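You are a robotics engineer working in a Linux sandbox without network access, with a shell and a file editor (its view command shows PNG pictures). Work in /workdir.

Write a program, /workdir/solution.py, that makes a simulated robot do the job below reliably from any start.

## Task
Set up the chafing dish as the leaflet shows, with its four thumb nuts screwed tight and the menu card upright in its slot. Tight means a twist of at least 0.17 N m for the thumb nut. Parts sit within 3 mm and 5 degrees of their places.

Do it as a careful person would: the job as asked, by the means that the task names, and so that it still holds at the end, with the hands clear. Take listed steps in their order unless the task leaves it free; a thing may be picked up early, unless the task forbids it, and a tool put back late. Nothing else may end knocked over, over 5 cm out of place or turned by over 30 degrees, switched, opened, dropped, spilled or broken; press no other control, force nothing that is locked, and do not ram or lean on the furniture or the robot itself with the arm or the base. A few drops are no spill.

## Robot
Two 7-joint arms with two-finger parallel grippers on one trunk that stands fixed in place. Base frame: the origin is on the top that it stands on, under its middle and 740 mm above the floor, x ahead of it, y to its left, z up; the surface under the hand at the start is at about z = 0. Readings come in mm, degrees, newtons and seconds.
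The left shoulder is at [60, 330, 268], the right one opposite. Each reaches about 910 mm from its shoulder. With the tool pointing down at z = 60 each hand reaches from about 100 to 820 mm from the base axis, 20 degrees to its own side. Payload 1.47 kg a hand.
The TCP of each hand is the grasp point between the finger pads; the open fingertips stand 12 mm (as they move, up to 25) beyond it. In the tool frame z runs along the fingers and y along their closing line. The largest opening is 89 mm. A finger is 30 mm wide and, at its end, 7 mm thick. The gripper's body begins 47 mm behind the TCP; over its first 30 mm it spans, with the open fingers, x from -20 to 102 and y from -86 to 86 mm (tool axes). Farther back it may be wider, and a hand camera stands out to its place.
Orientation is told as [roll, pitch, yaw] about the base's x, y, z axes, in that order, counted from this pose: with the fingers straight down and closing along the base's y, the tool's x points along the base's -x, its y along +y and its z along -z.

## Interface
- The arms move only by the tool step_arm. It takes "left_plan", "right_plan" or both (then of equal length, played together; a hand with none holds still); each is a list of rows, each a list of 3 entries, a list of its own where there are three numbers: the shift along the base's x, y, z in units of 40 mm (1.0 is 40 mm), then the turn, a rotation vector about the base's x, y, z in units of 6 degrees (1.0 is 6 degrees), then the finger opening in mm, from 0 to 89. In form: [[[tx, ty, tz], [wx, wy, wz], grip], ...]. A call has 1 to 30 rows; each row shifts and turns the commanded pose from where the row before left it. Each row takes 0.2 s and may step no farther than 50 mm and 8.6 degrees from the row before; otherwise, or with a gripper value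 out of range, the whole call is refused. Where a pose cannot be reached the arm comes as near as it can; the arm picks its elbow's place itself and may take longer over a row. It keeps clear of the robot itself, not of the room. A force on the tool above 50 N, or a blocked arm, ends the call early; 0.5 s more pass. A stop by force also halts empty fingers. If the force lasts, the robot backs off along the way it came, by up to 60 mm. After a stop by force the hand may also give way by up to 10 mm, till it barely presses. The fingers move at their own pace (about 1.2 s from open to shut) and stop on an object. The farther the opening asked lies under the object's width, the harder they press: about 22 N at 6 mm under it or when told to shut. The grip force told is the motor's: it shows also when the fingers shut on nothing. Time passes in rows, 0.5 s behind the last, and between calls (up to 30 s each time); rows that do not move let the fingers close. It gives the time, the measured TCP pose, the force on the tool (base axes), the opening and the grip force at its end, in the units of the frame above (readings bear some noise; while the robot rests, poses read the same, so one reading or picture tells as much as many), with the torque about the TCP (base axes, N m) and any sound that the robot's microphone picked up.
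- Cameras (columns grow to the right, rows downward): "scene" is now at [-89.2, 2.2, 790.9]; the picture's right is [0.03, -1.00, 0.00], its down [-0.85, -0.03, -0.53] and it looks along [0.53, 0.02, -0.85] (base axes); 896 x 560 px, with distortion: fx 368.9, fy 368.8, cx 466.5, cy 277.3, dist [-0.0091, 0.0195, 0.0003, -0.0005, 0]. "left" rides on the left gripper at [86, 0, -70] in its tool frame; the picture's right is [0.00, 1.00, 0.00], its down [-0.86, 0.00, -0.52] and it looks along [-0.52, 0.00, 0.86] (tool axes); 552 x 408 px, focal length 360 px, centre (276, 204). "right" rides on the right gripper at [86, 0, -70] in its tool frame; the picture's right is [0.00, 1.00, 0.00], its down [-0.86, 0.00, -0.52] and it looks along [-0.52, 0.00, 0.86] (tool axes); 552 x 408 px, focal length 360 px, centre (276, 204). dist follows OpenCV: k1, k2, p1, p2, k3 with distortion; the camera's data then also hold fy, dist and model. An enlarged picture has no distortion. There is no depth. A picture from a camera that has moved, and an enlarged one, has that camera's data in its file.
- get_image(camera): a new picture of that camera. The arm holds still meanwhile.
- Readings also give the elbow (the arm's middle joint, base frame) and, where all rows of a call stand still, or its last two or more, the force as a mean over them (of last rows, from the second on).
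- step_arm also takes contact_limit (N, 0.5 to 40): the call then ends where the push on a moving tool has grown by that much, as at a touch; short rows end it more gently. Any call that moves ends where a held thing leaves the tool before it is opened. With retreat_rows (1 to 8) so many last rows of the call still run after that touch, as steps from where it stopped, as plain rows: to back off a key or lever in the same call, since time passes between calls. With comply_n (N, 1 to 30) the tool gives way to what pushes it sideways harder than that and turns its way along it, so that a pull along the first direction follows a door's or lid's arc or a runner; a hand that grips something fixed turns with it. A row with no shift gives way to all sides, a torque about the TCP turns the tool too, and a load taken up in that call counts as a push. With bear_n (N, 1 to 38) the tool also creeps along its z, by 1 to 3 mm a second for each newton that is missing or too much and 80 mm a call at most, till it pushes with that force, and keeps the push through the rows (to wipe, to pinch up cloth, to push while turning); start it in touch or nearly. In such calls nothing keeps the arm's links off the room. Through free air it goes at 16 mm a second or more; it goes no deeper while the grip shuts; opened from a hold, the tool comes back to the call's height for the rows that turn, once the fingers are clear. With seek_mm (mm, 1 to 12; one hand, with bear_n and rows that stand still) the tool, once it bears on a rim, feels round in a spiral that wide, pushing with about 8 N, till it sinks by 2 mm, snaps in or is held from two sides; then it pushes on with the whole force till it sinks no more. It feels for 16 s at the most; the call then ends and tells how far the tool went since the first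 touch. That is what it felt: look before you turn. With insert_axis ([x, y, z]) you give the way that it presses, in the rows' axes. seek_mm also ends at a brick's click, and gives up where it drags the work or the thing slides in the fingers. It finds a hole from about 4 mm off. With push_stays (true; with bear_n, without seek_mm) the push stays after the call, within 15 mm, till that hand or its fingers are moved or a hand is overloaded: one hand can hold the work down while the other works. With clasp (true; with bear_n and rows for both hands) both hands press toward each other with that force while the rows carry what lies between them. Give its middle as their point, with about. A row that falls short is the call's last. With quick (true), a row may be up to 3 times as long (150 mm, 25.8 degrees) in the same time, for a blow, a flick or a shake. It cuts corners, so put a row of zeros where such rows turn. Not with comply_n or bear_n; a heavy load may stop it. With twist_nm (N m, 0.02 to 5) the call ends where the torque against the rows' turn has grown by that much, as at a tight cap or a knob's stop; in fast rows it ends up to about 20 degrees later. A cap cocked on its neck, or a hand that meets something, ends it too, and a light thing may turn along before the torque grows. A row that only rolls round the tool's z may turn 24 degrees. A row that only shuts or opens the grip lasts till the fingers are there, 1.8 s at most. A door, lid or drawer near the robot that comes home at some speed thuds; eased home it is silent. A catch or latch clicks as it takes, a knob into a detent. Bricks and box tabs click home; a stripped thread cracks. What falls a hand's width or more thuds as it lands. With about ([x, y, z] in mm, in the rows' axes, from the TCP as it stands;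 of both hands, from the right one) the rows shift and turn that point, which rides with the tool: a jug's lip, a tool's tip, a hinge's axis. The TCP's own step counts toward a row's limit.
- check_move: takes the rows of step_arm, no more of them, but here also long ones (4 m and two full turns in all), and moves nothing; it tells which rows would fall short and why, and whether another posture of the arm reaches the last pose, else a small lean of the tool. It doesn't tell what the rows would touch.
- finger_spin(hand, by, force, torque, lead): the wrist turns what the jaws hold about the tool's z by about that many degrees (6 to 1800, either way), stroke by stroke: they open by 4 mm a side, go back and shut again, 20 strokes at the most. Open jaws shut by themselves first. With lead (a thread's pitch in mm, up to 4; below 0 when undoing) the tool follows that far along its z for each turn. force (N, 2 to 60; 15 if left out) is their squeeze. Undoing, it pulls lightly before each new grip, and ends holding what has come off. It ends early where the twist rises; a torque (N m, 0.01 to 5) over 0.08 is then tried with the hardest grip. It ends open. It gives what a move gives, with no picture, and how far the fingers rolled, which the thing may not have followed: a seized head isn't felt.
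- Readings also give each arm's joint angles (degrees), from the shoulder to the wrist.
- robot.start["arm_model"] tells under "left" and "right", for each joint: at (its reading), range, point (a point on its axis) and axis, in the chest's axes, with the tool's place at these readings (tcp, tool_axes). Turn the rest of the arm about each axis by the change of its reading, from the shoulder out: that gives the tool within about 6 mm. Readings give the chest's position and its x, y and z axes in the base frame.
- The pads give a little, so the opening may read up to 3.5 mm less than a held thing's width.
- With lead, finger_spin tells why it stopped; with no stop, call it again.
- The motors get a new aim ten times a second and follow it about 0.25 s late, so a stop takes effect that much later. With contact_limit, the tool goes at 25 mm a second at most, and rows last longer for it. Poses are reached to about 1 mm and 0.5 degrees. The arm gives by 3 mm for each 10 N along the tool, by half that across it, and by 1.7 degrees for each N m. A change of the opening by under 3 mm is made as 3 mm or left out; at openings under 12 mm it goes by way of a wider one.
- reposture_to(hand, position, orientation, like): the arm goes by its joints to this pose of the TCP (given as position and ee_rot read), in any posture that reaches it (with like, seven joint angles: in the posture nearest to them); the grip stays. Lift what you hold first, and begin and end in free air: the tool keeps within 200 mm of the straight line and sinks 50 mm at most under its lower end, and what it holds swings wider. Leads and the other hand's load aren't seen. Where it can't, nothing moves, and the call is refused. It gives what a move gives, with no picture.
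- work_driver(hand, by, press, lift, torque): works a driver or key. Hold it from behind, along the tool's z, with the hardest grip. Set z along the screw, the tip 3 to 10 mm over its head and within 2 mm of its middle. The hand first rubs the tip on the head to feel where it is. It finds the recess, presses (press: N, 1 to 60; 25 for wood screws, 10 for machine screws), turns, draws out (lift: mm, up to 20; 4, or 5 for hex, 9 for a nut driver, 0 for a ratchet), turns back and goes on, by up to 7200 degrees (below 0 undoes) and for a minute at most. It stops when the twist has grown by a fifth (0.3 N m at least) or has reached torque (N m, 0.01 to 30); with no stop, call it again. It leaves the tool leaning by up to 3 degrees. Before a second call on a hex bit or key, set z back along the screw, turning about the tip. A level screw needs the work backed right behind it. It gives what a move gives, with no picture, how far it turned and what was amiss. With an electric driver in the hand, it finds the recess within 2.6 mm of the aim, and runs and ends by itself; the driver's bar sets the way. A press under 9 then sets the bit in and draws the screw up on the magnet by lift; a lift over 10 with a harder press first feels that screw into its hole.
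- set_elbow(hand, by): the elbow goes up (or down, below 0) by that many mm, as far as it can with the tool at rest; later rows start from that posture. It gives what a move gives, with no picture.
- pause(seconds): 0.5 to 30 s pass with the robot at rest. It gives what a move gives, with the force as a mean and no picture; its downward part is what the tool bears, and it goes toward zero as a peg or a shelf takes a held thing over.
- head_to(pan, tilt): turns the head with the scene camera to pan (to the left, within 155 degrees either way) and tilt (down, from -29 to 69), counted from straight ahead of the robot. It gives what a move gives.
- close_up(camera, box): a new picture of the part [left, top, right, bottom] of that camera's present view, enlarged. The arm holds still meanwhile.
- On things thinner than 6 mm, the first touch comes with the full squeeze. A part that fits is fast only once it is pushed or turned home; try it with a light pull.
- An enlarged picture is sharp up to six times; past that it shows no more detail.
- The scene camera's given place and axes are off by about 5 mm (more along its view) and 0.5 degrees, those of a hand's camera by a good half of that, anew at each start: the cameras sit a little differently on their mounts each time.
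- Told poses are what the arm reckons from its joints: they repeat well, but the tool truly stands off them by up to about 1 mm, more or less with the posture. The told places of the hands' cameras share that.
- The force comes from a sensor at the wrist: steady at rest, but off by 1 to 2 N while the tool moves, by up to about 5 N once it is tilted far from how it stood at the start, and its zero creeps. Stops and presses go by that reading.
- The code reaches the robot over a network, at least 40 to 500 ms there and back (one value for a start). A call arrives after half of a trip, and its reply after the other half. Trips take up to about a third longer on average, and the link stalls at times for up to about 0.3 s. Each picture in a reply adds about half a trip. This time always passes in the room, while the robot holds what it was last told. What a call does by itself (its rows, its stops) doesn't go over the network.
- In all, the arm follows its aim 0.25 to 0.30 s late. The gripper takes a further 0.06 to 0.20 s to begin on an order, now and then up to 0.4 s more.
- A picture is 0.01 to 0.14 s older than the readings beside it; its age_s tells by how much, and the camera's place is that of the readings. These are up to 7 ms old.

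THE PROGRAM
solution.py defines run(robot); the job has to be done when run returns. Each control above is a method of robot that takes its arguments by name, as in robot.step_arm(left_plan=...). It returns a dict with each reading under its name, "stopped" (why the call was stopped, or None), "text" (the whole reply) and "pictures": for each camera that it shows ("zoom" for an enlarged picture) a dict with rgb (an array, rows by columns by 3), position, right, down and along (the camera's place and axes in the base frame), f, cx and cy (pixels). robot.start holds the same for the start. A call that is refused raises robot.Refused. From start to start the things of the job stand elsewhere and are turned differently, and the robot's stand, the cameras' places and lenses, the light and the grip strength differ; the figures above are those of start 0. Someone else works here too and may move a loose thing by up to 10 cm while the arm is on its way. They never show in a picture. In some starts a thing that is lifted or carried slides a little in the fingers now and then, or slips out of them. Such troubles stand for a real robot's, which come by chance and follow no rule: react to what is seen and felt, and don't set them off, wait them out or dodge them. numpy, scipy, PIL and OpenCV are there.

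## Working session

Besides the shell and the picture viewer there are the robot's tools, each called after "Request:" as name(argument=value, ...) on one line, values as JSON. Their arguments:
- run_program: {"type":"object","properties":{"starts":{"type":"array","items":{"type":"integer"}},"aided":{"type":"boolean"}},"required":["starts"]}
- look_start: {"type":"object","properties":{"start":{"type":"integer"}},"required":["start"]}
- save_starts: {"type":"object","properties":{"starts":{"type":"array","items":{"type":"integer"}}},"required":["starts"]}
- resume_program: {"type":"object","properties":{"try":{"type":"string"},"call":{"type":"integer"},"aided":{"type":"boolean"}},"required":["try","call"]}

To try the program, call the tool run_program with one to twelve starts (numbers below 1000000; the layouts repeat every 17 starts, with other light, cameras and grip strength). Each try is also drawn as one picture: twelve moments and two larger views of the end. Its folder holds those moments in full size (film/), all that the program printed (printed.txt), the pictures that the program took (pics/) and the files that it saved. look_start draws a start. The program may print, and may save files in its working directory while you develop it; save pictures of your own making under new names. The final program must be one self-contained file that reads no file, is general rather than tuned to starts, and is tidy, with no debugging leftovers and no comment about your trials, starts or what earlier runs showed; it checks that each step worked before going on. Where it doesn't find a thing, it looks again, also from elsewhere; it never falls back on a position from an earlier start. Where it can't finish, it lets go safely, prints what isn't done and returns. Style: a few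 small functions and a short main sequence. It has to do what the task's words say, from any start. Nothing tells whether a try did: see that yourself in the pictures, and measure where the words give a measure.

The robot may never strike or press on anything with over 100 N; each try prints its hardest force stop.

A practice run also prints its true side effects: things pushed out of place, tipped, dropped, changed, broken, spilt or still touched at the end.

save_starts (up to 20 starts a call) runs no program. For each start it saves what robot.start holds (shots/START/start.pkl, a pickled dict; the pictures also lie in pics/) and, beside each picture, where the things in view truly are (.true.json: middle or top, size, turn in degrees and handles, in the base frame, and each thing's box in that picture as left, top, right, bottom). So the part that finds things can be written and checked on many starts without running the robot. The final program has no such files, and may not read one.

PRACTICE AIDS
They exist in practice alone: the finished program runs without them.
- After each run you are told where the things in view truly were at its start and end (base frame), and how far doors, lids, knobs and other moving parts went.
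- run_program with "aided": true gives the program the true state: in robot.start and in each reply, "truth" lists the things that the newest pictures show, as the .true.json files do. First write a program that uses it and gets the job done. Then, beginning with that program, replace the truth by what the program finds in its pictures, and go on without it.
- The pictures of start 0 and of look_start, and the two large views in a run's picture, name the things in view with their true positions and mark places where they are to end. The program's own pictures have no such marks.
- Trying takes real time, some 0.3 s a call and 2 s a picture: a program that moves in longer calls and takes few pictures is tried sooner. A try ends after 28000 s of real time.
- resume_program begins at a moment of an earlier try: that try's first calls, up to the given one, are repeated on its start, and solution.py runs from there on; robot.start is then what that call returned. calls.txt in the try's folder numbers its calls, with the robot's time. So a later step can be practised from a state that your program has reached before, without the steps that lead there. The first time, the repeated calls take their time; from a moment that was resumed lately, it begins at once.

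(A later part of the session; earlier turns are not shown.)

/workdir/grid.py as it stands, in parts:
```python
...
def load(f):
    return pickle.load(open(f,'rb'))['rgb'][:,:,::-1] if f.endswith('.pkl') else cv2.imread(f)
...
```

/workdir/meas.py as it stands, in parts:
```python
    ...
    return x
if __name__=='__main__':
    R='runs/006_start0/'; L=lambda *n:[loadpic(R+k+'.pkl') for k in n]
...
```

Request:
run_program(starts=[0,1,2,3,5,9,14,15])

```text
start 0: the program ran to its end; ended at 13 s after 8 calls; force stops 0; side effects: none; picture: runs/008_start0/film.png
truly, at the start (base frame, mm): burner tray middle [525.0, -119.0, 17.0], turned 138.0 degrees; square leg middle [771.0, -76.0, 66.0], turned 144.0 degrees; square leg middle [731.0, -46.0, 66.0], turned 144.0 degrees; square leg middle [690.0, -17.0, 66.0], turned 144.0 degrees; square leg middle [650.0, 12.0, 66.0], turned 144.0 degrees; fuel can middle [405.0, 251.0, 21.0], turned 129.0 degrees; fuel can middle [367.0, 343.0, 21.0], turned 127.0 degrees; pan frame middle [891.0, -307.0, 6.0], turned 139.0 degrees; water pan middle [684.0, -392.0, 35.0], turned 133.0 degrees; food dish middle [288.0, 21.0, 32.0], turned -149.0 degrees; dish lid middle [384.0, 120.0, 16.0], turned -129.0 degrees; food dish middle [148.0, 149.0, 32.0], turned -139.0 degrees; dish lid middle [268.0, 235.0, 16.0], turned -139.0 degrees; menu card middle [573.0, 68.0, 33.0], turned 144.0 degrees; thumb nut middle [526.0, 179.0, 10.0], turned 131.0 degrees; thumb nut middle [485.0, 224.0, 10.0], turned 153.0 degrees
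truly, at the end (base frame, mm): burner tray middle [525.0, -119.0, 17.0], turned 138.0 degrees; square leg middle [771.0, -76.0, 66.0], turned 144.0 degrees; square leg middle [731.0, -46.0, 66.0], turned 144.0 degrees; square leg middle [690.0, -17.0, 66.0], turned 144.0 degrees; square leg middle [650.0, 12.0, 66.0], turned 144.0 degrees; fuel can middle [405.0, 251.0, 21.0], turned 129.0 degrees; fuel can middle [367.0, 343.0, 21.0], turned 127.0 degrees; pan frame middle [891.0, -307.0, 6.0], turned 139.0 degrees; water pan middle [684.0, -392.0, 35.0], turned 133.0 degrees; food dish middle [288.0, 21.0, 32.0], turned -149.0 degrees; dish lid middle [384.0, 120.0, 16.0], turned -129.0 degrees; food dish middle [148.0, 149.0, 32.0], turned -139.0 degrees; dish lid middle [268.0, 235.0, 16.0], turned -139.0 degrees; menu card middle [573.0, 68.0, 33.0], turned 144.0 degrees; thumb nut middle [526.0, 179.0, 10.0], turned 131.0 degrees; thumb nut middle [485.0, 224.0, 10.0], turned 153.0 degrees

start 1: the program ran to its end; ended at 11 s after 8 calls; force stops 0; side effects: none; picture: runs/008_start1/film.png
truly, at the start (base frame, mm): burner tray middle [567.0, 108.0, 17.0], turned 88.0 degrees; square leg middle [734.0, -37.0, 66.0], turned 95.0 degrees; square leg middle [730.0, 13.0, 66.0], turned 95.0 degrees; square leg middle [726.0, 63.0, 66.0], turned 95.0 degrees; square leg middle [722.0, 113.0, 66.0], turned 95.0 degrees; fuel can middle [759.0, 442.0, 21.0], turned 99.0 degrees; fuel can middle [720.0, 532.0, 21.0], turned 84.0 degrees; pan frame middle [691.0, -251.0, 6.0], turned 90.0 degrees; water pan middle [480.0, -203.0, 35.0], turned 89.0 degrees; food dish middle [474.0, 360.0, 32.0], turned -167.0 degrees; dish lid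 middle [606.0, 357.0, 16.0], turned -180.0 degrees; food dish middle [416.0, 528.0, 32.0], turned -175.0 degrees; dish lid middle [587.0, 540.0, 16.0], turned -169.0 degrees; menu card middle [714.0, 207.0, 33.0], turned 95.0 degrees; thumb nut middle [762.0, 309.0, 10.0], turned 80.0 degrees; thumb nut middle [687.0, 419.0, 10.0], turned 79.0 degrees
truly, at the end (base frame, mm): burner tray middle [567.0, 108.0, 17.0], turned 88.0 degrees; square leg middle [734.0, -37.0, 66.0], turned 95.0 degrees; square leg middle [730.0, 13.0, 66.0], turned 95.0 degrees; square leg middle [726.0, 63.0, 66.0], turned 95.0 degrees; square leg middle [722.0, 113.0, 66.0], turned 95.0 degrees; fuel can middle [759.0, 442.0, 21.0], turned 99.0 degrees; fuel can middle [720.0, 532.0, 21.0], turned 84.0 degrees; pan frame middle [691.0, -251.0, 6.0], turned 90.0 degrees; water pan middle [480.0, -203.0, 35.0], turned 89.0 degrees; food dish middle [474.0, 360.0, 32.0], turned -167.0 degrees; dish lid middle [606.0, 357.0, 16.0], turned -180.0 degrees; food dish middle [416.0, 528.0, 32.0], turned -175.0 degrees; dish lid middle [587.0, 540.0, 16.0], turned -169.0 degrees; menu card middle [714.0, 207.0, 33.0], turned 95.0 degrees; thumb nut middle [762.0, 309.0, 10.0], turned 80.0 degrees; thumb nut middle [687.0, 419.0, 10.0], turned 79.0 degrees

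start 2: the program ran to its end; ended at 12 s after 8 calls; force stops 0; side effects: none; picture: runs/008_start2/film.png
truly, at the start (base frame, mm): burner tray middle [522.0, -91.0, 17.0], turned 134.0 degrees; square leg middle [757.0, -60.0, 66.0], turned 140.0 degrees; square leg middle [718.0, -28.0, 66.0], turned 141.0 degrees; square leg middle [707.0, 5.0, 62.0], turned 141.0 degrees; square leg middle [657.0, 22.0, 63.0], turned 141.0 degrees; fuel can middle [434.0, 264.0, 21.0], turned 153.0 degrees; fuel can middle [378.0, 324.0, 21.0], turned 136.0 degrees; pan frame middle [909.0, -268.0, 6.0], turned 134.0 degrees; water pan middle [695.0, -391.0, 35.0], turned 143.0 degrees; food dish middle [282.0, 28.0, 32.0], turned -136.0 degrees; dish lid middle [371.0, 109.0, 16.0], turned -140.0 degrees; food dish middle [146.0, 154.0, 32.0], turned -145.0 degrees; dish lid middle [263.0, 255.0, 16.0], turned -125.0 degrees; menu card middle [568.0, 99.0, 32.0], turned 141.0 degrees; thumb nut middle [527.0, 177.0, 10.0], turned 139.0 degrees; thumb nut middle [487.0, 220.0, 10.0], turned 125.0 degrees
truly, at the end (base frame, mm): burner tray middle [522.0, -91.0, 17.0], turned 134.0 degrees; square leg middle [757.0, -60.0, 66.0], turned 140.0 degrees; square leg middle [718.0, -28.0, 66.0], turned 141.0 degrees; square leg middle [707.0, 5.0, 62.0], turned 141.0 degrees; square leg middle [657.0, 22.0, 63.0], turned 141.0 degrees; fuel can middle [434.0, 264.0, 21.0], turned 153.0 degrees; fuel can middle [378.0, 324.0, 21.0], turned 136.0 degrees; pan frame middle [909.0, -268.0, 6.0], turned 134.0 degrees; water pan middle [695.0, -391.0, 35.0], turned 143.0 degrees; food dish middle [282.0, 28.0, 32.0], turned -136.0 degrees; dish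 lid middle [371.0, 109.0, 16.0], turned -140.0 degrees; food dish middle [146.0, 154.0, 32.0], turned -145.0 degrees; dish lid middle [263.0, 255.0, 16.0], turned -125.0 degrees; menu card middle [568.0, 99.0, 32.0], turned 141.0 degrees; thumb nut middle [527.0, 177.0, 10.0], turned 139.0 degrees; thumb nut middle [487.0, 220.0, 10.0], turned 125.0 degrees

start 3: the program ran to its end; ended at 12 s after 8 calls; force stops 0; side effects: none; picture: runs/008_start3/film.png
truly, at the start (base frame, mm): burner tray middle [524.0, -118.0, 17.0], turned 132.0 degrees; square leg middle [739.0, -83.0, 66.0], turned 141.0 degrees; square leg middle [701.0, -52.0, 66.0], turned 141.0 degrees; square leg middle [662.0, -20.0, 66.0], turned 141.0 degrees; square leg middle [623.0, 11.0, 66.0], turned 141.0 degrees; fuel can middle [443.0, 268.0, 21.0], turned 149.0 degrees; fuel can middle [330.0, 352.0, 21.0], turned 117.0 degrees; pan frame middle [858.0, -268.0, 6.0], turned 139.0 degrees; water pan middle [692.0, -432.0, 35.0], turned 134.0 degrees; food dish middle [269.0, -11.0, 32.0], turned -120.0 degrees; dish lid middle [375.0, 93.0, 16.0], turned -138.0 degrees; food dish middle [144.0, 151.0, 32.0], turned -154.0 degrees; dish lid middle [272.0, 240.0, 16.0], turned -137.0 degrees; menu card middle [549.0, 71.0, 33.0], turned 141.0 degrees; thumb nut middle [551.0, 193.0, 10.0], turned 144.0 degrees; thumb nut middle [511.0, 217.0, 10.0], turned 124.0 degrees
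truly, at the end (base frame, mm): burner tray middle [524.0, -118.0, 17.0], turned 132.0 degrees; square leg middle [739.0, -83.0, 66.0], turned 141.0 degrees; square leg middle [701.0, -52.0, 66.0], turned 141.0 degrees; square leg middle [662.0, -20.0, 66.0], turned 141.0 degrees; square leg middle [623.0, 11.0, 66.0], turned 141.0 degrees; fuel can middle [443.0, 268.0, 21.0], turned 149.0 degrees; fuel can middle [330.0, 352.0, 21.0], turned 117.0 degrees; pan frame middle [858.0, -268.0, 6.0], turned 139.0 degrees; water pan middle [692.0, -432.0, 35.0], turned 134.0 degrees; food dish middle [269.0, -11.0, 32.0], turned -120.0 degrees; dish lid middle [375.0, 93.0, 16.0], turned -138.0 degrees; food dish middle [144.0, 151.0, 32.0], turned -154.0 degrees; dish lid middle [272.0, 240.0, 16.0], turned -137.0 degrees; menu card middle [549.0, 71.0, 33.0], turned 141.0 degrees; thumb nut middle [551.0, 193.0, 10.0], turned 144.0 degrees; thumb nut middle [511.0, 217.0, 10.0], turned 124.0 degrees

start 5: the program ran to its end; ended at 12 s after 8 calls; force stops 0; side effects: none; picture: runs/008_start5/film.png
truly, at the start (base frame, mm): burner tray middle [543.0, 113.0, 17.0], turned 91.0 degrees; square leg middle [732.0, -47.0, 66.0], turned 91.0 degrees; square leg middle [732.0, 3.0, 66.0], turned 91.0 degrees; square leg middle [731.0, 53.0, 66.0], turned 91.0 degrees; square leg middle [730.0, 103.0, 66.0], turned 91.0 degrees; fuel can middle [751.0, 449.0, 21.0], turned 85.0 degrees; fuel can middle [759.0, 560.0, 21.0], turned 89.0 degrees; pan frame middle [674.0, -273.0, 6.0], turned 93.0 degrees; water pan middle [476.0, -209.0, 35.0], turned 90.0 degrees; food dish middle [470.0, 366.0, 32.0], turned -180.0 degrees; dish lid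 middle [601.0, 365.0, 16.0], turned 173.0 degrees; food dish middle [432.0, 527.0, 32.0], turned 177.0 degrees; dish lid middle [563.0, 560.0, 16.0], turned 179.0 degrees; menu card middle [729.0, 198.0, 33.0], turned 91.0 degrees; thumb nut middle [767.0, 320.0, 10.0], turned 88.0 degrees; thumb nut middle [780.0, 370.0, 10.0], turned 93.0 degrees
truly, at the end (base frame, mm): burner tray middle [543.0, 113.0, 17.0], turned 91.0 degrees; square leg middle [732.0, -47.0, 66.0], turned 91.0 degrees; square leg middle [732.0, 3.0, 66.0], turned 91.0 degrees; square leg middle [731.0, 53.0, 66.0], turned 91.0 degrees; square leg middle [730.0, 103.0, 66.0], turned 91.0 degrees; fuel can middle [751.0, 449.0, 21.0], turned 85.0 degrees; fuel can middle [759.0, 560.0, 21.0], turned 89.0 degrees; pan frame middle [674.0, -273.0, 6.0], turned 93.0 degrees; water pan middle [476.0, -209.0, 35.0], turned 90.0 degrees; food dish middle [470.0, 366.0, 32.0], turned -180.0 degrees; dish lid middle [601.0, 365.0, 16.0], turned 173.0 degrees; food dish middle [432.0, 527.0, 32.0], turned 177.0 degrees; dish lid middle [563.0, 560.0, 16.0], turned 179.0 degrees; menu card middle [729.0, 198.0, 33.0], turned 91.0 degrees; thumb nut middle [767.0, 320.0, 10.0], turned 88.0 degrees; thumb nut middle [780.0, 370.0, 10.0], turned 93.0 degrees

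start 9: the program ran to its end; ended at 11 s after 8 calls; force stops 0; side effects: none; picture: runs/008_start9/film.png
truly, at the start (base frame, mm): burner tray middle [528.0, -102.0, 17.0], turned 128.0 degrees; square leg middle [759.0, -58.0, 66.0], turned 131.0 degrees; square leg middle [726.0, -20.0, 66.0], turned 131.0 degrees; square leg middle [694.0, 17.0, 66.0], turned 131.0 degrees; square leg middle [661.0, 55.0, 66.0], turned 131.0 degrees; fuel can middle [438.0, 278.0, 21.0], turned 126.0 degrees; fuel can middle [298.0, 343.0, 21.0], turned 174.0 degrees; pan frame middle [890.0, -272.0, 6.0], turned 138.0 degrees; water pan middle [714.0, -397.0, 35.0], turned 138.0 degrees; food dish middle [275.0, 17.0, 32.0], turned -133.0 degrees; dish lid middle [388.0, 115.0, 16.0], turned -135.0 degrees; food dish middle [95.0, 70.0, 32.0], turned -138.0 degrees; dish lid middle [225.0, 212.0, 16.0], turned -143.0 degrees; menu card middle [599.0, 127.0, 33.0], turned 131.0 degrees; thumb nut middle [527.0, 188.0, 10.0], turned 146.0 degrees; thumb nut middle [487.0, 232.0, 10.0], turned 157.0 degrees
truly, at the end (base frame, mm): burner tray middle [528.0, -102.0, 17.0], turned 128.0 degrees; square leg middle [759.0, -58.0, 66.0], turned 131.0 degrees; square leg middle [726.0, -20.0, 66.0], turned 131.0 degrees; square leg middle [694.0, 17.0, 66.0], turned 131.0 degrees; square leg middle [661.0, 55.0, 66.0], turned 131.0 degrees; fuel can middle [438.0, 278.0, 21.0], turned 126.0 degrees; fuel can middle [298.0, 343.0, 21.0], turned 174.0 degrees; pan frame middle [890.0, -272.0, 6.0], turned 138.0 degrees; water pan middle [714.0, -397.0, 35.0], turned 138.0 degrees; food dish middle [275.0, 17.0, 32.0], turned -133.0 degrees;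 dish lid middle [388.0, 115.0, 16.0], turned -135.0 degrees; food dish middle [95.0, 70.0, 32.0], turned -138.0 degrees; dish lid middle [225.0, 212.0, 16.0], turned -143.0 degrees; menu card middle [599.0, 127.0, 33.0], turned 131.0 degrees; thumb nut middle [527.0, 188.0, 10.0], turned 146.0 degrees; thumb nut middle [487.0, 232.0, 10.0], turned 157.0 degrees

start 14: the program ran to its end; ended at 13 s after 8 calls; force stops 0; side effects: none; picture: runs/008_start14/film.png
truly, at the start (base frame, mm): burner tray middle [537.0, -117.0, 17.0], turned 131.0 degrees; square leg middle [742.0, -69.0, 66.0], turned 128.0 degrees; square leg middle [711.0, -30.0, 66.0], turned 128.0 degrees; square leg middle [680.0, 10.0, 66.0], turned 128.0 degrees; square leg middle [650.0, 49.0, 66.0], turned 128.0 degrees; fuel can middle [422.0, 282.0, 21.0], turned 137.0 degrees; fuel can middle [344.0, 365.0, 21.0], turned 129.0 degrees; pan frame middle [900.0, -285.0, 6.0], turned 135.0 degrees; water pan middle [709.0, -410.0, 35.0], turned 142.0 degrees; food dish middle [317.0, 17.0, 32.0], turned -137.0 degrees; dish lid middle [385.0, 97.0, 16.0], turned -135.0 degrees; food dish middle [177.0, 133.0, 32.0], turned -130.0 degrees; dish lid middle [282.0, 240.0, 16.0], turned -126.0 degrees; menu card middle [591.0, 124.0, 33.0], turned 128.0 degrees; thumb nut middle [523.0, 189.0, 10.0], turned 137.0 degrees; thumb nut middle [505.0, 233.0, 10.0], turned 131.0 degrees
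truly, at the end (base frame, mm): burner tray middle [537.0, -117.0, 17.0], turned 131.0 degrees; square leg middle [742.0, -69.0, 66.0], turned 128.0 degrees; square leg middle [711.0, -30.0, 66.0], turned 128.0 degrees; square leg middle [680.0, 10.0, 66.0], turned 128.0 degrees; square leg middle [650.0, 49.0, 66.0], turned 128.0 degrees; fuel can middle [422.0, 282.0, 21.0], turned 137.0 degrees; fuel can middle [344.0, 365.0, 21.0], turned 129.0 degrees; pan frame middle [900.0, -285.0, 6.0], turned 135.0 degrees; water pan middle [709.0, -410.0, 35.0], turned 142.0 degrees; food dish middle [317.0, 17.0, 32.0], turned -137.0 degrees; dish lid middle [385.0, 97.0, 16.0], turned -135.0 degrees; food dish middle [177.0, 133.0, 32.0], turned -130.0 degrees; dish lid middle [282.0, 240.0, 16.0], turned -126.0 degrees; menu card middle [591.0, 124.0, 33.0], turned 128.0 degrees; thumb nut middle [523.0, 189.0, 10.0], turned 137.0 degrees; thumb nut middle [505.0, 233.0, 10.0], turned 131.0 degrees

start 15: the program ran to its end; ended at 11 s after 8 calls; force stops 0; side effects: none; picture: runs/008_start15/film.png
truly, at the start (base frame, mm): burner tray middle [545.0, -101.0, 17.0], turned 133.0 degrees; square leg middle [782.0, -59.0, 66.0], turned 144.0 degrees; square leg middle [742.0, -30.0, 66.0], turned 144.0 degrees; square leg middle [701.0, -1.0, 66.0], turned 144.0 degrees; fuel can middle [427.0, 259.0, 21.0], turned 123.0 degrees; fuel can middle [362.0, 341.0, 21.0], turned 120.0 degrees; pan frame middle [872.0, -249.0, 6.0], turned 136.0 degrees; water pan middle [717.0, -405.0, 35.0], turned 127.0 degrees; food dish middle [294.0, 28.0, 32.0], turned -140.0 degrees; dish lid middle [386.0, 123.0, 16.0], turned -143.0 degrees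; food dish middle [131.0, 147.0, 32.0], turned -111.0 degrees; dish lid middle [251.0, 241.0, 16.0], turned -143.0 degrees; menu card middle [585.0, 86.0, 32.0], turned 144.0 degrees; thumb nut middle [558.0, 186.0, 10.0], turned 126.0 degrees; thumb nut middle [498.0, 200.0, 10.0], turned 141.0 degrees; thumb nut middle [507.0, 134.0, 10.0], turned 103.0 degrees
truly, at the end (base frame, mm): burner tray middle [545.0, -101.0, 17.0], turned 133.0 degrees; square leg middle [782.0, -59.0, 66.0], turned 144.0 degrees; square leg middle [742.0, -30.0, 66.0], turned 144.0 degrees; square leg middle [701.0, -1.0, 66.0], turned 144.0 degrees; fuel can middle [427.0, 259.0, 21.0], turned 123.0 degrees; fuel can middle [362.0, 341.0, 21.0], turned 120.0 degrees; pan frame middle [872.0, -249.0, 6.0], turned 136.0 degrees; water pan middle [717.0, -405.0, 35.0], turned 127.0 degrees; food dish middle [294.0, 28.0, 32.0], turned -140.0 degrees; dish lid middle [386.0, 123.0, 16.0], turned -143.0 degrees; food dish middle [131.0, 147.0, 32.0], turned -111.0 degrees; dish lid middle [251.0, 241.0, 16.0], turned -143.0 degrees; menu card middle [585.0, 86.0, 32.0], turned 144.0 degrees; thumb nut middle [558.0, 186.0, 10.0], turned 126.0 degrees; thumb nut middle [498.0, 200.0, 10.0], turned 141.0 degrees; thumb nut middle [507.0, 134.0, 10.0], turned 103.0 degrees
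```

```bash
cd /workdir
python3 - <<'E'
import pickle,cv2,numpy as np
g=[cv2.resize(pickle.load(open(f'/workdir/runs/008_start{i}/scene.pkl','rb'))[k]['rgb'],(672,420),interpolation=cv2.INTER_AREA) for i,k in ((0,0),(5,0),(9,3),(3,3))]
cv2.imwrite('/workdir/v/a.png',np.vstack([np.hstack(g[:2]),np.hstack(g[2:])])[:,:,::-1])
for i in (0,1,2,3,5,9,14,15):
    p=pickle.load(open(f'/workdir/runs/008_start{i}/scene.pkl','rb')); print(i,p[0]['position'],round(p[0]['f']),p[0]['cx'],p[0]['cy'],[(a['rgb'].shape,a['f']) for a in p[1:]])
E
```

```text
0 [-8.260e+01  1.000e-01  7.987e+02] 369 466.5 277.3 [((563, 896, 3), 648.6), ((563, 896, 3), 610.3), ((563, 896, 3), 560.7)]
1 [-8.270e+01 -1.000e-01  7.986e+02] 440 466.5 277.3 [((563, 896, 3), 772.6), ((563, 896, 3), 726.7), ((563, 896, 3), 667.4)]
2 [-82.8  -0.  798.5] 350 466.5 277.3 [((563, 896, 3), 614.5), ((563, 896, 3), 578.6), ((563, 896, 3), 531.4)]
3 [-8.260e+01 -1.000e-01  7.988e+02] 400 466.5 277.3 [((563, 896, 3), 702.8), ((563, 896, 3), 661.3), ((563, 896, 3), 607.8)]
5 [-8.280e+01 -1.000e-01  7.986e+02] 374 466.5 277.3 [((563, 896, 3), 656.8), ((563, 896, 3), 618.2), ((563, 896, 3), 568.2)]
9 [-8.280e+01 -1.000e-01  7.987e+02] 340 466.5 277.3 [((563, 896, 3), 597.4), ((563, 896, 3), 562.4), ((563, 896, 3), 516.9)]
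14 [-8.280e+01 -1.000e-01  7.985e+02] 366 466.5 277.3 [((563, 896, 3), 642.6), ((563, 896, 3), 604.9), ((563, 896, 3), 555.8)]
15 [-8.070e+01 -1.000e-01  7.957e+02] 451 466.5 277.3 [((563, 896, 3), 792.4), ((563, 896, 3), 745.4), ((563, 896, 3), 684.4)]
```

View /workdir/v/a.png

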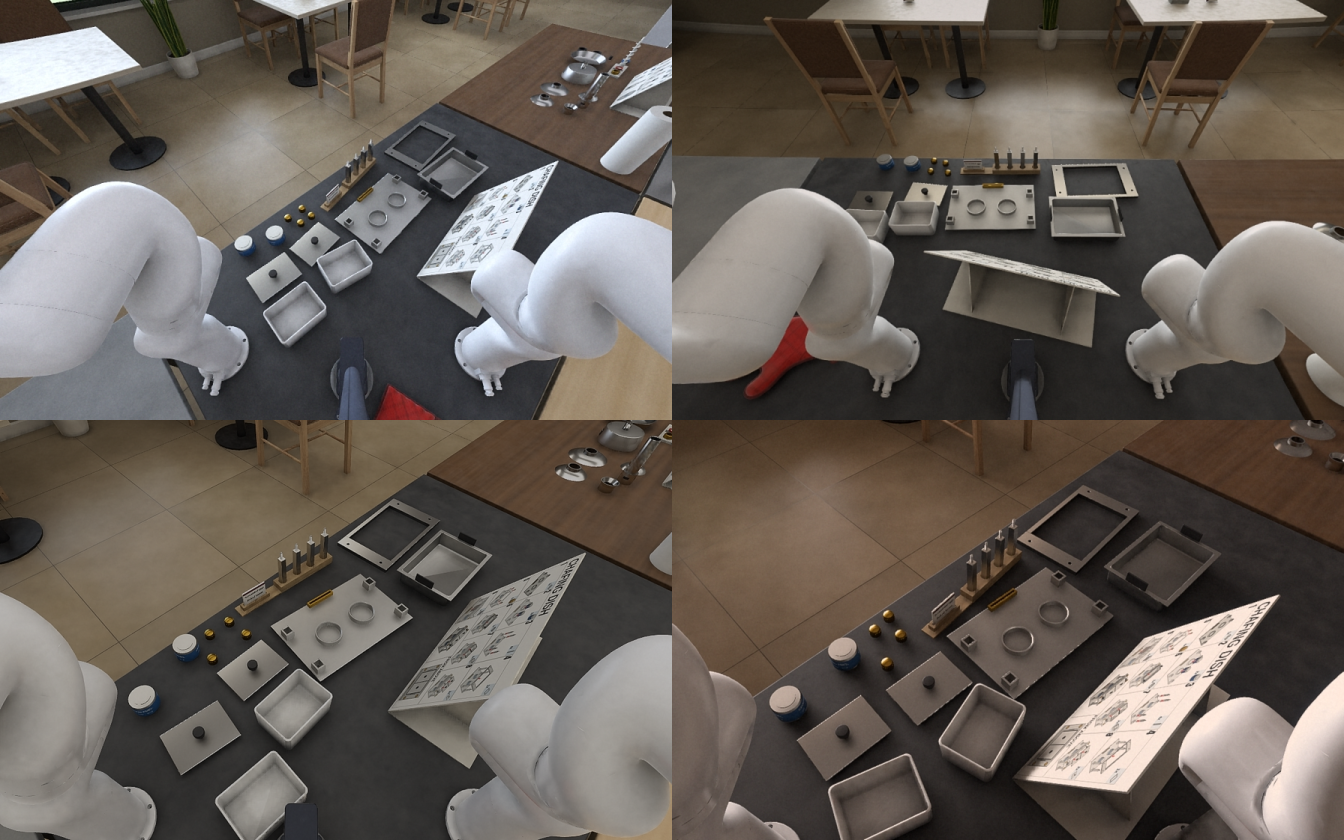

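```bash
cd /workdir; mkdir -p src; cat > src/a_geometry.py <<'E'
"""Sets up the chafing dish in the leaflet's order.

Parts are found by fitting their edges in the pictures, carried along paths that are checked against
a model of the table, set down by touch and then looked at again. Units: mm, degrees, newtons.
"""
from dataclasses import dataclass, field
from itertools import product

import cv2
import numpy as np
from scipy.ndimage import gaussian_filter1d
from scipy.spatial.transform import Rotation


class Trouble(Exception):
    """A step didn't work out."""


# ---------------------------------------------------------------- poses

EYE = np.eye(4)
DOWN = np.diag([-1.0, 1, -1, 1])
CORNERS = list(product((-1, 1), (-1, 1)))
inv, norm = np.linalg.inv, np.linalg.norm


def pose(x=0, y=0, z=0, yaw=0, pitch=0, roll=0):
    T = np.eye(4)
    T[:3, :3] = Rotation.from_euler("xyz", [roll, pitch, yaw], degrees=True).as_matrix()
    T[:3, 3] = x, y, z
    return T


def from_axes(x, y, z, origin):
    T = np.eye(4)
    T[:3] = np.transpose([x, y, z, origin])
    return T


def from_twist(twist):
    return from_axes(*cv2.Rodrigues(np.radians(twist[3:]))[0].T, twist[:3])


def apply(T, points):
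    return np.asarray(points) @ T[:3, :3].T + T[:3, 3]


def shifted(T, x=0, y=0, z=0):
    T = T.copy()
    T[:3, 3] += x, y, z
    return T


def turn_between(A, B):
    """The rotation vector, in base axes, that turns pose A into pose B."""
    return np.degrees(cv2.Rodrigues(B[:3, :3] @ A[:3, :3].T)[0].ravel())


def distance(A, B):
    return norm(A[:3, 3] - B[:3, 3])


def heading(vector):
    return np.degrees(np.arctan2(vector[1], vector[0]))


def lean(T):
    return np.degrees(np.arccos(np.clip(T[2, 2], -1, 1)))


E
cat > src/b_parts.py <<'E'
# ---------------------------------------------------------------- the kit

GREY, YELLOW = 0, 1


def edge_rows(points, tangents, sign, channel):
    """Edge samples; sign tells whether the inside is higher (1) or lower (-1) in the channel, or either (0)."""
    tangents = tangents / norm(tangents, axis=1)[:, None]
    return np.c_[points, tangents, np.full(len(points), sign), np.full(len(points), channel)]


def outline(corners, count, sign, channel=GREY):
    """Samples spread evenly round a polygon that runs anticlockwise as the camera sees it."""
    sides = np.roll(corners, -1, 0) - corners
    lengths = norm(sides, axis=1)
    along = (np.arange(count) + 0.5) / count * lengths.sum()
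    i = np.searchsorted(lengths.cumsum(), along)
    part = 1 - (lengths.cumsum()[i] - along) / lengths[i]
    return edge_rows(corners[i] + part[:, None] * sides[i], sides[i], sign, channel)


def oblong(width, depth, z, x=0, y=0):
    return np.array([[x + a * width / 2, y + b * depth / 2, z] for a, b in ((-1, -1), (1, -1), (1, 1), (-1, 1))])


def circle(radius, z, x=0, y=0):
    a = np.radians(np.arange(0, 360, 10))
    return np.c_[x + radius * np.cos(a), y + radius * np.sin(a), np.full(len(a), z)]


def block(width, depth, foot, top, x=0, y=0, frame=EYE):
    return frame @ pose(x, y, (foot + top) / 2), np.array([width, depth, top - foot]) / 2


def walls(width, depth, thick, foot, top, x=0, y=0):
    return ([block(thick, depth, foot, top, x + s * (width - thick) / 2, y) for s in (-1, 1)]
            + [block(width, thick, foot, top, x, y + s * (depth - thick) / 2) for s in (-1, 1)])


@dataclass(frozen=True)
class Hold:
    """Where the fingers may take a part: a spot, the lowest level they reach and the way they close."""
    x: float
    y: float
    low: float
    yaw: float
    width: float
    cost: float = 0


@dataclass(eq=False)
class Kind:
    name: str
    size: float
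    period: int                                     # it looks the same after this turn; 0 if round
    edges: list
    solids: list
    hulls: list = field(default_factory=list)       # convex bodies seen by their silhouettes
    holds: list = field(default_factory=list)
    rests: list = field(default_factory=lambda: [EYE])


def all_round(low, width, step=15):
    return [Hold(0, 0, low, yaw, width) for yaw in range(0, 360, step)]


def both_ways(x, y, low, yaw, width, cost=0):
    return [Hold(s * x, s * y, low, yaw + flip, width, cost) for s in (-1, 1) for flip in (0, 180)]


SOCKETS = [(137 * a, 60 * b) for a, b in CORNERS]
BOARD = pose(roll=60) @ pose(y=151.5)

TRAY = Kind(
    "burner tray", 310, 360,
    edges=[outline(oblong(310, 202, 12, y=-11), 72, 1), outline(oblong(80, 12.8, 24, y=-102), 10, 1, YELLOW)]
    + [outline(oblong(16.6, 16.6, 34, x, y), 8, -1) for x, y in SOCKETS]
    + [outline(circle(30.5, 24, x), 12, -1) for x in (-55, 55)],
    solids=[block(310, 202, 0, 12, y=-11)] + walls(80, 12.8, 4, 12, 24, y=-102)
    + [wall for x, y in SOCKETS for wall in walls(24.6, 24.6, 4, 12, 34, x, y)])
CAN = Kind(
    "fuel can", 58, 0,
    edges=[outline(circle(28, 40), 32, 1)],
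    hulls=[(np.r_[circle(29, 4), circle(29, 36)], 24, -1, YELLOW)],
    solids=[block(54, 54, 0, 42)],
    holds=all_round(17, 58))
LEG = Kind(
    "leg", 60, 90,
    edges=[outline(oblong(15.6, 15.6, 100), 20, 1)],
    hulls=[(np.r_[oblong(16, 16, 0), oblong(16, 16, 100)], 40, 0, GREY),
           (np.r_[circle(3, 104), circle(3, 120), circle(2, 121)], 12, 0, GREY)],
    solids=[block(16, 16, 0, 100), block(6, 6, 100, 121)],
    holds=all_round(79, 16, 90))
FRAME = Kind(
    "pan frame", 306, 180,
    edges=[outline(oblong(306, 178, 12), 96, 1), outline(oblong(223, 153, 12), 72, -1)]
    + [outline(circle(3.9, 12, x, y), 8, -1) for x, y in SOCKETS],
    solids=[block(41.5, 178, 0, 12, x=s * 132.25) for s in (-1, 1)]
    + [block(223, 12.5, 0, 12, y=s * 82.75) for s in (-1, 1)],
    holds=[hold for y in (-30, -15, 0, 15, 30) for hold in both_ways(132.25, y, 1.2, 90, 41.5, abs(y) / 3)])
NUT = Kind(
    "thumb nut", 25, 0,
    edges=[],
    hulls=[(np.r_[circle(12.3, 0), circle(12.3, 12.5), circle(10.5, 17), circle(3, 20)], 32, 1, YELLOW)],
    solids=[block(23, 23, 0, 20)],
    holds=all_round(2.5, 25))
PAN = Kind(
    "water pan", 236, 180,
    edges=[outline(oblong(236, 166, 46), 80, 1), outline(oblong(215, 145, 46), 48, 0)],
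    solids=walls(220, 150, 3, 0, 43) + walls(236, 166, 11, 43, 46) + [block(220, 150, 0, 3)]
    + [block(4, 50, 46, 70, x=s * 116) for s in (-1, 1)],
    holds=both_ways(116, 0, 48, 90, 4))
DISH = Kind(
    "food dish", 138, 180,
    edges=[outline(oblong(101.5, 137.5, 63.5), 56, 1), outline(oblong(95, 131, 63.5), 56, -1)],
    solids=walls(102, 138, 3.5, 0, 64) + [block(102, 138, 0, 3)],
    holds=both_ways(49, 0, 46, 90, 4) + both_ways(0, 67, 46, 0, 4, 8))
LID = Kind(
    "dish lid", 138, 180,
    edges=[outline(oblong(100, 138, 8), 56, 1)],
    hulls=[(np.r_[circle(12, 20), circle(12, 30)], 20, -1, GREY)],
    solids=[block(100, 138, 5, 8), block(22, 22, 8, 31)],
    holds=all_round(13, 24))
CARD = Kind(
    "menu card", 70, 180,
    edges=[outline(oblong(69, 4, 55), 24, 1)],
    hulls=[(np.r_[oblong(70, 4, 13), oblong(70, 4, 55)], 32, 1, GREY)],
    solids=[block(70, 4, 0, 55)],
    holds=[Hold(0, 0, 46, yaw, 4) for yaw in (0, 180)])
RACK = Kind(
    "rack", 340, 360,
    edges=[outline(oblong(335, 34, 5, x=-17.5), 64, 1, YELLOW), outline(oblong(200, 34, 25, x=-85), 32, 0, YELLOW)],
    solids=[block(335, 34, 0, 5, x=-17.5), block(200, 34, 5, 25, x=-85), block(88, 16, 5, 18, x=95)])
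EASEL = Kind(
    "leaflet", 426, 360,
    edges=[outline(apply(BOARD, oblong(426, 303, 0)), 64, 0), outline(oblong(426, 193, 3, y=96.5), 32, 1)],
    solids=[block(426, 303, -3, 0, frame=BOARD), block(426, 193, 0, 3, y=96.5)])

KIT = {TRAY: 1, RACK: 1, PAN: 1, FRAME: 1, DISH: 2, LID: 2, CAN: 2, NUT: 4}


E
cat > src/c_vision.py <<'E'
# ---------------------------------------------------------------- seeing

ON_TABLE = np.array([30, 30, 0.01, 0.01, 0.01, 15])
ANY_WAY = np.array([15, 15, 15, 10, 10, 10])
FIXED = np.full(6, 1e-4)


def blocked(points, eye, solids):
    """Which points are hidden from the eye by these boxes."""
    if not solids:
        return np.zeros(len(points), bool)
    frames, half = np.array([s[0] for s in solids]), np.array([s[1] for s in solids])[:, None] - 0.6
    start = (points[None] - frames[:, None, :3, 3]) @ frames[:, :3, :3]
    ray = (eye - points)[None] @ frames[:, :3, :3] + 1e-9
    a, b = (-half - start) / ray, (half - start) / ray
    enter, leave = np.minimum(a, b).max(2), np.maximum(a, b).min(2)
    return ((enter < leave) & (leave > 0.01) & (enter < 1)).any(0)


class Picture:
    """An undistorted picture, as a grey and a yellowness channel, with its camera."""

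    def __init__(self, data, mount=EYE, fingers=()):
        self.told = from_axes(data["right"], data["down"], data["along"], data["position"])
        self.pose = self.told @ mount
        self.f, self.centre = data["f"], np.array([data["cx"], data["cy"]])
        self.fingers = list(fingers)
        rgb = data["rgb"].astype("f")
        smooth = cv2.GaussianBlur(rgb, (0, 0), 1)
        warm, blue = smooth[..., :2].mean(2), smooth[..., 2]
        self.channels = np.array([rgb.mean(2), (warm - blue) / (warm + blue + 12)])
        self.size = np.array(rgb.shape[1::-1])

    def project(self, points):
        local = (points - self.pose[:3, 3]) @ self.pose[:3, :3]
        return local[..., :2] / np.maximum(local[..., 2:], 1) * self.f + self.centre

    def scale(self, points):
        """Pixels to the mm at these points."""
        return self.f / np.maximum((points - self.pose[:3, 3]) @ self.pose[:3, 2], 1)

    def inside(self, pixels, rim=4):
        return ((pixels > rim) & (pixels < self.size - rim)).all(-1)

    def edges(self, kind, T, solids=()):
        """The part's unhidden edge samples: points, pixels, inward normals in the picture, signs, channels."""
        eye, own = self.pose[:3, 3], [(T @ frame, half) for frame, half in kind.solids]
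        rows = [e[~blocked(apply(T, e[:, :3]), eye, own)] for e in [np.vstack(kind.edges or [np.zeros((0, 8))])]]
        for corners, count, sign, channel in kind.hulls:
            order = cv2.convexHull(self.project(apply(T, corners)).astype("f"), clockwise=True, returnPoints=False)
            rows.append(outline(corners[order.ravel()], count, sign, channel))
        rows = np.vstack(rows)
        rows = rows[~blocked(apply(T, rows[:, :3]), eye, self.fingers + list(solids))]
        points = apply(T, rows[:, :3])
        pixels = self.project(points)
        along = self.project(points + rows[:, 3:6] @ T[:3, :3].T) - pixels
        normals = along[:, ::-1] * [1, -1] / (norm(along, axis=1)[:, None] + 1e-9)
        return points, pixels, normals, rows[:, 6], rows[:, 7].astype(int)

    def match(self, kind, T, reach, solids):
        """For each edge sample in view: how far (mm) along its normal the picture shows an edge, if at all."""
        sample = self.edges(kind, T, solids)
        points, pixels, normals, signs, channels = [a[self.inside(sample[1])] for a in sample]
        if not len(points):
            return points, normals, np.zeros(0), np.zeros(0, bool)
        scale = self.scale(points)
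        span = np.clip(reach * scale, 2, 45)[:, None]
        steps = np.arange(-int(span.max() + 3), int(span.max() + 3) + 0.1, 0.5)
        sideways = normals[:, ::-1] * [-1, 1]
        profile = np.zeros((len(points), len(steps)))
        for aside, channel in product((-3, -1.5, 0, 1.5, 3), set(channels)):
            grid = (pixels + aside * sideways - 0.5)[:, None] + steps[:, None] * normals[:, None]
            values = cv2.remap(self.channels[channel], grid.astype("f"), None, cv2.INTER_LINEAR,
                               borderMode=cv2.BORDER_REPLICATE)
            profile += values * (channels == channel)[:, None] / 5
        slope = 2 * gaussian_filter1d(profile, 1.6, axis=1, order=1)
        slope = np.where(signs[:, None] == 0, abs(slope), slope * signs[:, None])
        strength = slope / np.where(channels[:, None] == GREY, 0.03 * (profile + 25), 0.008)
        peak = (slope >= np.roll(slope, 1, 1)) & (slope >= np.roll(slope, -1, 1)) & (abs(steps) <= span)
        merit = peak * (strength > 1) * np.sqrt(np.maximum(slope, 0)) * np.exp(-(steps / span) ** 2)
        i, k = np.arange(len(points)), merit.argmax(1).clip(1, len(steps) - 2)
        before, at, after = slope[i, k - 1], slope[i, k], slope[i, k + 1]
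        offset = steps[k] + 0.25 * (before - after) / np.minimum(before - 2 * at + after, -1e-9)
        return points, normals, offset / scale, merit[i, k] > 0

    def direction_maps(self, slack):
        """Edge strength within `slack` pixels, for each channel: 16 directions, then 16 of either sign."""
        maps = []
        for image, floor in ((np.log(self.channels[GREY] + 15), 0.035), (self.channels[YELLOW], 0.02)):
            gy, gx = np.gradient(cv2.GaussianBlur(image, (0, 0), max(0.8, slack / 3)))
            size = np.hypot(gx, gy) + 1e-9
            weight = size ** 2 / (size ** 2 + (floor / max(1, slack / 3)) ** 2)
            kernel = np.ones((2 * round(slack) + 1,) * 2, "u1")
            signed = []
            for a in np.arange(16) * np.pi / 8:
                facing = ((gx * float(np.cos(a)) + gy * float(np.sin(a))) / size - 0.7).clip(0) / 0.3
                near = cv2.dilate((255 * facing * weight).astype("u1"), kernel)
                signed.append(cv2.blur(near, kernel.shape))
            maps += signed + [np.maximum(signed[k], signed[k - 8]) for k in range(16)]
        maps = np.array(maps)
        maps[:, [0, -1]] = maps[:, :, [0, -1]] = 60
        return maps


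@dataclass
class Fit:
    pose: np.ndarray
    quality: float
    count: int
    mount: np.ndarray


def fit(kind, T, pictures, spread=ON_TABLE, axes=None, solids=(), reach=6, mount_spread=FIXED):
    """Moves pose T, by about `spread` along and about `axes`, till the part's edges lie on the pictures' edges."""
    axes = pose(*T[:3, 3]) if axes is None else axes
    local, mount = inv(axes) @ T, inv(pictures[0].told) @ pictures[0].pose
    prior, x = 1 / np.r_[spread, mount_spread] ** 2, np.zeros(12)
    for span in np.geomspace(reach, 1, 7):
        rows, misses, hits = [], [], []
        for picture in pictures:
            points, normals, offset, found = picture.match(kind, T, span, solids)
            hits.append(found & (abs(offset) < np.maximum(0.7, 1.1 / picture.scale(points))))
            seen = apply(inv(picture.pose), points)
            pull = np.c_[normals, -(normals * seen[:, :2]).sum(1) / seen[:, 2]]
            push = pull @ picture.pose[:3, :3].T @ axes[:3, :3]
            arm = apply(inv(axes), points) - x[:3]
            rows.append(np.c_[push, np.radians(np.cross(arm, push)), -pull, -np.radians(np.cross(seen, pull))][found])
            misses.append(offset[found])
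        J, miss, step = np.vstack(rows), np.concatenate(misses), np.zeros(12)
        for softness in (1, 0.5, 0.3, 0.3):
            weight = 2 / (1 + ((miss - J @ step) / (softness * span)) ** 2) ** 2
            step = np.linalg.solve(J.T * weight @ J + np.diag(prior), J.T @ (weight * miss) - prior * x)
        x += step
        T = axes @ from_twist(x[:6]) @ local
        if mount_spread is not FIXED:
            for picture in pictures:
                picture.pose = picture.told @ mount @ from_twist(x[6:])
    hits = np.concatenate(hits)
    return Fit(T, hits.sum() / (len(hits) + 3), len(hits), mount @ from_twist(x[6:]))


def search(kind, picture, area, rest=EYE, count=4, yaws=None):
    """The likeliest poses of a part that rests on the table within area = (x0, x1, y0, y1)."""
    step = np.clip(kind.size / 25, 2, 12)
    middle = np.array([np.mean(area[:2]), np.mean(area[2:]), 0])
    maps = picture.direction_maps(np.clip(0.6 * step * picture.scale(middle), 1, 9))
    period = kind.period if lean(rest) < 1 else 360
    if yaws is None:
        yaws = np.arange(0, period or 1, np.degrees(2.2 * step / kind.size))
    tile = np.arange(-15, 16) * step
    shifts = np.array(list(product(tile, tile, [0])), "f")
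    centres = [np.arange(low + tile[-1], high + tile[-1], 31 * step) for low, high in (area[:2], area[2:])]
    found = []
    for x, y in product(*centres):
        if not picture.inside(picture.project(apply(pose(x, y), tile[-1] * oblong(2, 2, 0))), -60).any():
            continue
        for yaw in yaws:
            T = pose(x, y, 0, yaw) @ rest
            points, _, normals, signs, channels = [a[::1 + (kind.size > 100)] for a in picture.edges(kind, T)]
            way = np.round(np.arctan2(normals[:, 1], normals[:, 0]) * 8 / np.pi + 8 * (signs < 0)).astype(int) % 16
            pixels = picture.project(points + shifts[:, None]).astype(int).clip(0, picture.size - 1)
            score = maps[32 * channels + 16 * (signs == 0) + way, pixels[..., 1], pixels[..., 0]].sum(1)
            found += [(score[i] / (len(points) + 3), shifted(T, *shifts[i])) for i in np.argsort(score)[:-40:-3]]
    best = []
    for _, T in sorted(found, key=lambda item: -item[0])[:3000]:
        if len(best) < count and all(distance(T, other) > 0.25 * kind.size for other in best):
            best.append(T)
    return best


E
cat > build.sh <<'E'
cd /workdir; cat src/[a-z]_*.py > prog.py
E
sh build.sh; cat > tv.py <<'E'
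import sys,time,pickle,json
from prog import *
def draw(im,pic,kind,T,col=(0,0,255),solids=(),s=1):
    for u,v in pic.edges(kind,T,solids)[1]*s:
        if abs(u)<5000 and abs(v)<5000: cv2.circle(im,(int(u),int(v)),1,col,-1)
def truth(i):
    d={}
    for c in ['scene','left','right']:
        for t in json.load(open(f'/workdir/shots/{i%17}/pics/000_{c}.true.json'))['things']: d[(t['name'],tuple(t['centre']))]=t
    return list(d.values())
if __name__=='__main__':
  ims=[]
  for i in map(int,sys.argv[1:]):
    d=pickle.load(open(f'runs/008_start{i}/scene.pkl','rb'))[3]; pic=Picture(d); im=d['rgb'][:,:,::-1].copy(); tr=truth(i)
    for kind,n in {**KIT,EASEL:1}.items():
        t=time.time(); c=search(kind,pic,(50,1000,-550,650),count=n+3); t=time.time()-t
        F=[fit(kind,T,[pic],np.array([30,30,4,.5,.5,15]),reach=10) for T in c]; out=[]
        for f in F:
            ctr=apply(f.pose,[0,-11,0] if kind is TRAY else [0,0,0]); e=min([norm(ctr[:2]-a['centre'][:2]) for a in tr if a['name']==kind.name] or [-1])
            out.append(f'{f.quality:.2f}/{e:.0f}')
        for f in sorted(F,key=lambda f:-f.quality)[:n]: draw(im,pic,kind,f.pose)
        print(i,kind.name,f'{t:.1f}s',*out)
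    ims.append(im)
  cv2.imwrite('v/a.png',np.vstack([np.hstack(ims[k:k+2]) for k in range(0,len(ims),2)]))
E
python3 tv.py 0 3 5 9
```

```text
0 burner tray 3.1s 0.88/7 0.19/420 0.25/417 0.18/148
0 rack 1.8s 0.39/-1 0.28/-1 0.21/-1 0.27/-1
0 water pan 2.3s 0.87/180 0.97/6 0.75/199 0.27/564
0 pan frame 2.1s 0.99/5 0.60/196 0.41/75 0.39/411
0 food dish 4.2s 0.95/7 0.94/7 0.21/110 0.37/124 0.49/245
0 dish lid 3.0s 0.96/7 0.95/7 0.37/604 0.41/529 0.37/492
0 fuel can 0.6s 0.75/7 0.75/7 0.25/437 0.29/352 0.29/280
0 thumb nut 0.5s 0.57/46 0.46/7 0.51/52 0.46/8 0.54/52 0.46/7 0.46/9
0 leaflet 2.3s 0.81/-1 0.38/-1 0.42/-1 0.33/-1
3 burner tray 3.1s 0.84/11 0.17/370 0.27/84 0.21/90
3 rack 1.7s 0.47/-1 0.31/-1 0.29/-1 0.17/-1
3 water pan 2.0s 0.81/211 0.87/13 0.73/206 0.61/65
3 pan frame 2.0s 0.99/13 0.62/235 0.46/78 0.26/264
3 food dish 4.0s 0.95/7 0.84/7 0.63/118 0.61/122 0.31/470
3 dish lid 2.9s 0.86/7 0.90/6 0.49/398 0.41/309 0.44/352
3 fuel can 0.6s 0.73/2 0.75/3 0.27/358 0.37/415 0.31/253
3 thumb nut 0.5s 0.51/2 0.57/3 0.74/57 0.77/90 0.80/90 0.57/3 0.74/57
3 leaflet 2.2s 0.82/-1 0.34/-1 0.49/-1 0.35/-1
5 burner tray 3.0s 0.91/7 0.34/410 0.26/67 0.31/77
5 rack 1.7s 0.43/-1 0.27/-1 0.19/-1 0.44/-1
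5 water pan 2.1s 0.77/5 0.75/155 0.59/183 0.46/346
5 pan frame 2.1s 0.94/6 0.47/189 0.37/398 0.30/326
5 food dish 4.1s 0.86/8 0.41/612 0.37/269 0.43/535 0.36/689
5 dish lid 3.0s 0.70/8 0.66/9 0.42/414 0.44/243 0.42/366
5 fuel can 0.6s 0.76/13 0.80/11 0.27/468 0.25/376 0.29/350
5 thumb nut 0.5s 0.46/10 0.57/60 0.46/57 0.46/11 0.57/60 0.40/70 0.40/14
5 leaflet 2.3s 0.86/-1 0.56/-1 0.49/-1 0.35/-1
9 burner tray 3.1s 0.88/3 0.21/402 0.21/411 0.23/344
9 rack 1.8s 0.47/-1 0.40/-1 0.25/-1 0.34/-1
9 water pan 2.0s 0.94/4 0.85/190 0.37/594 0.53/188
9 pan frame 2.0s 0.99/4 0.62/195 0.54/69 0.31/282
9 food dish 4.0s 0.96/4 0.91/5 0.47/131 0.38/176 0.27/645
9 dish lid 3.0s 0.96/6 0.96/7 0.35/471 0.46/506 0.44/581
9 fuel can 0.6s 0.73/8 0.73/9 0.31/448 0.32/215 0.29/433
9 thumb nut 0.5s 0.66/52 0.63/12 0.60/11 0.71/66 0.54/12 0.60/11 0.71/66
9 leaflet 2.2s 0.83/-1 0.60/-1 0.57/-1 0.53/-1
```

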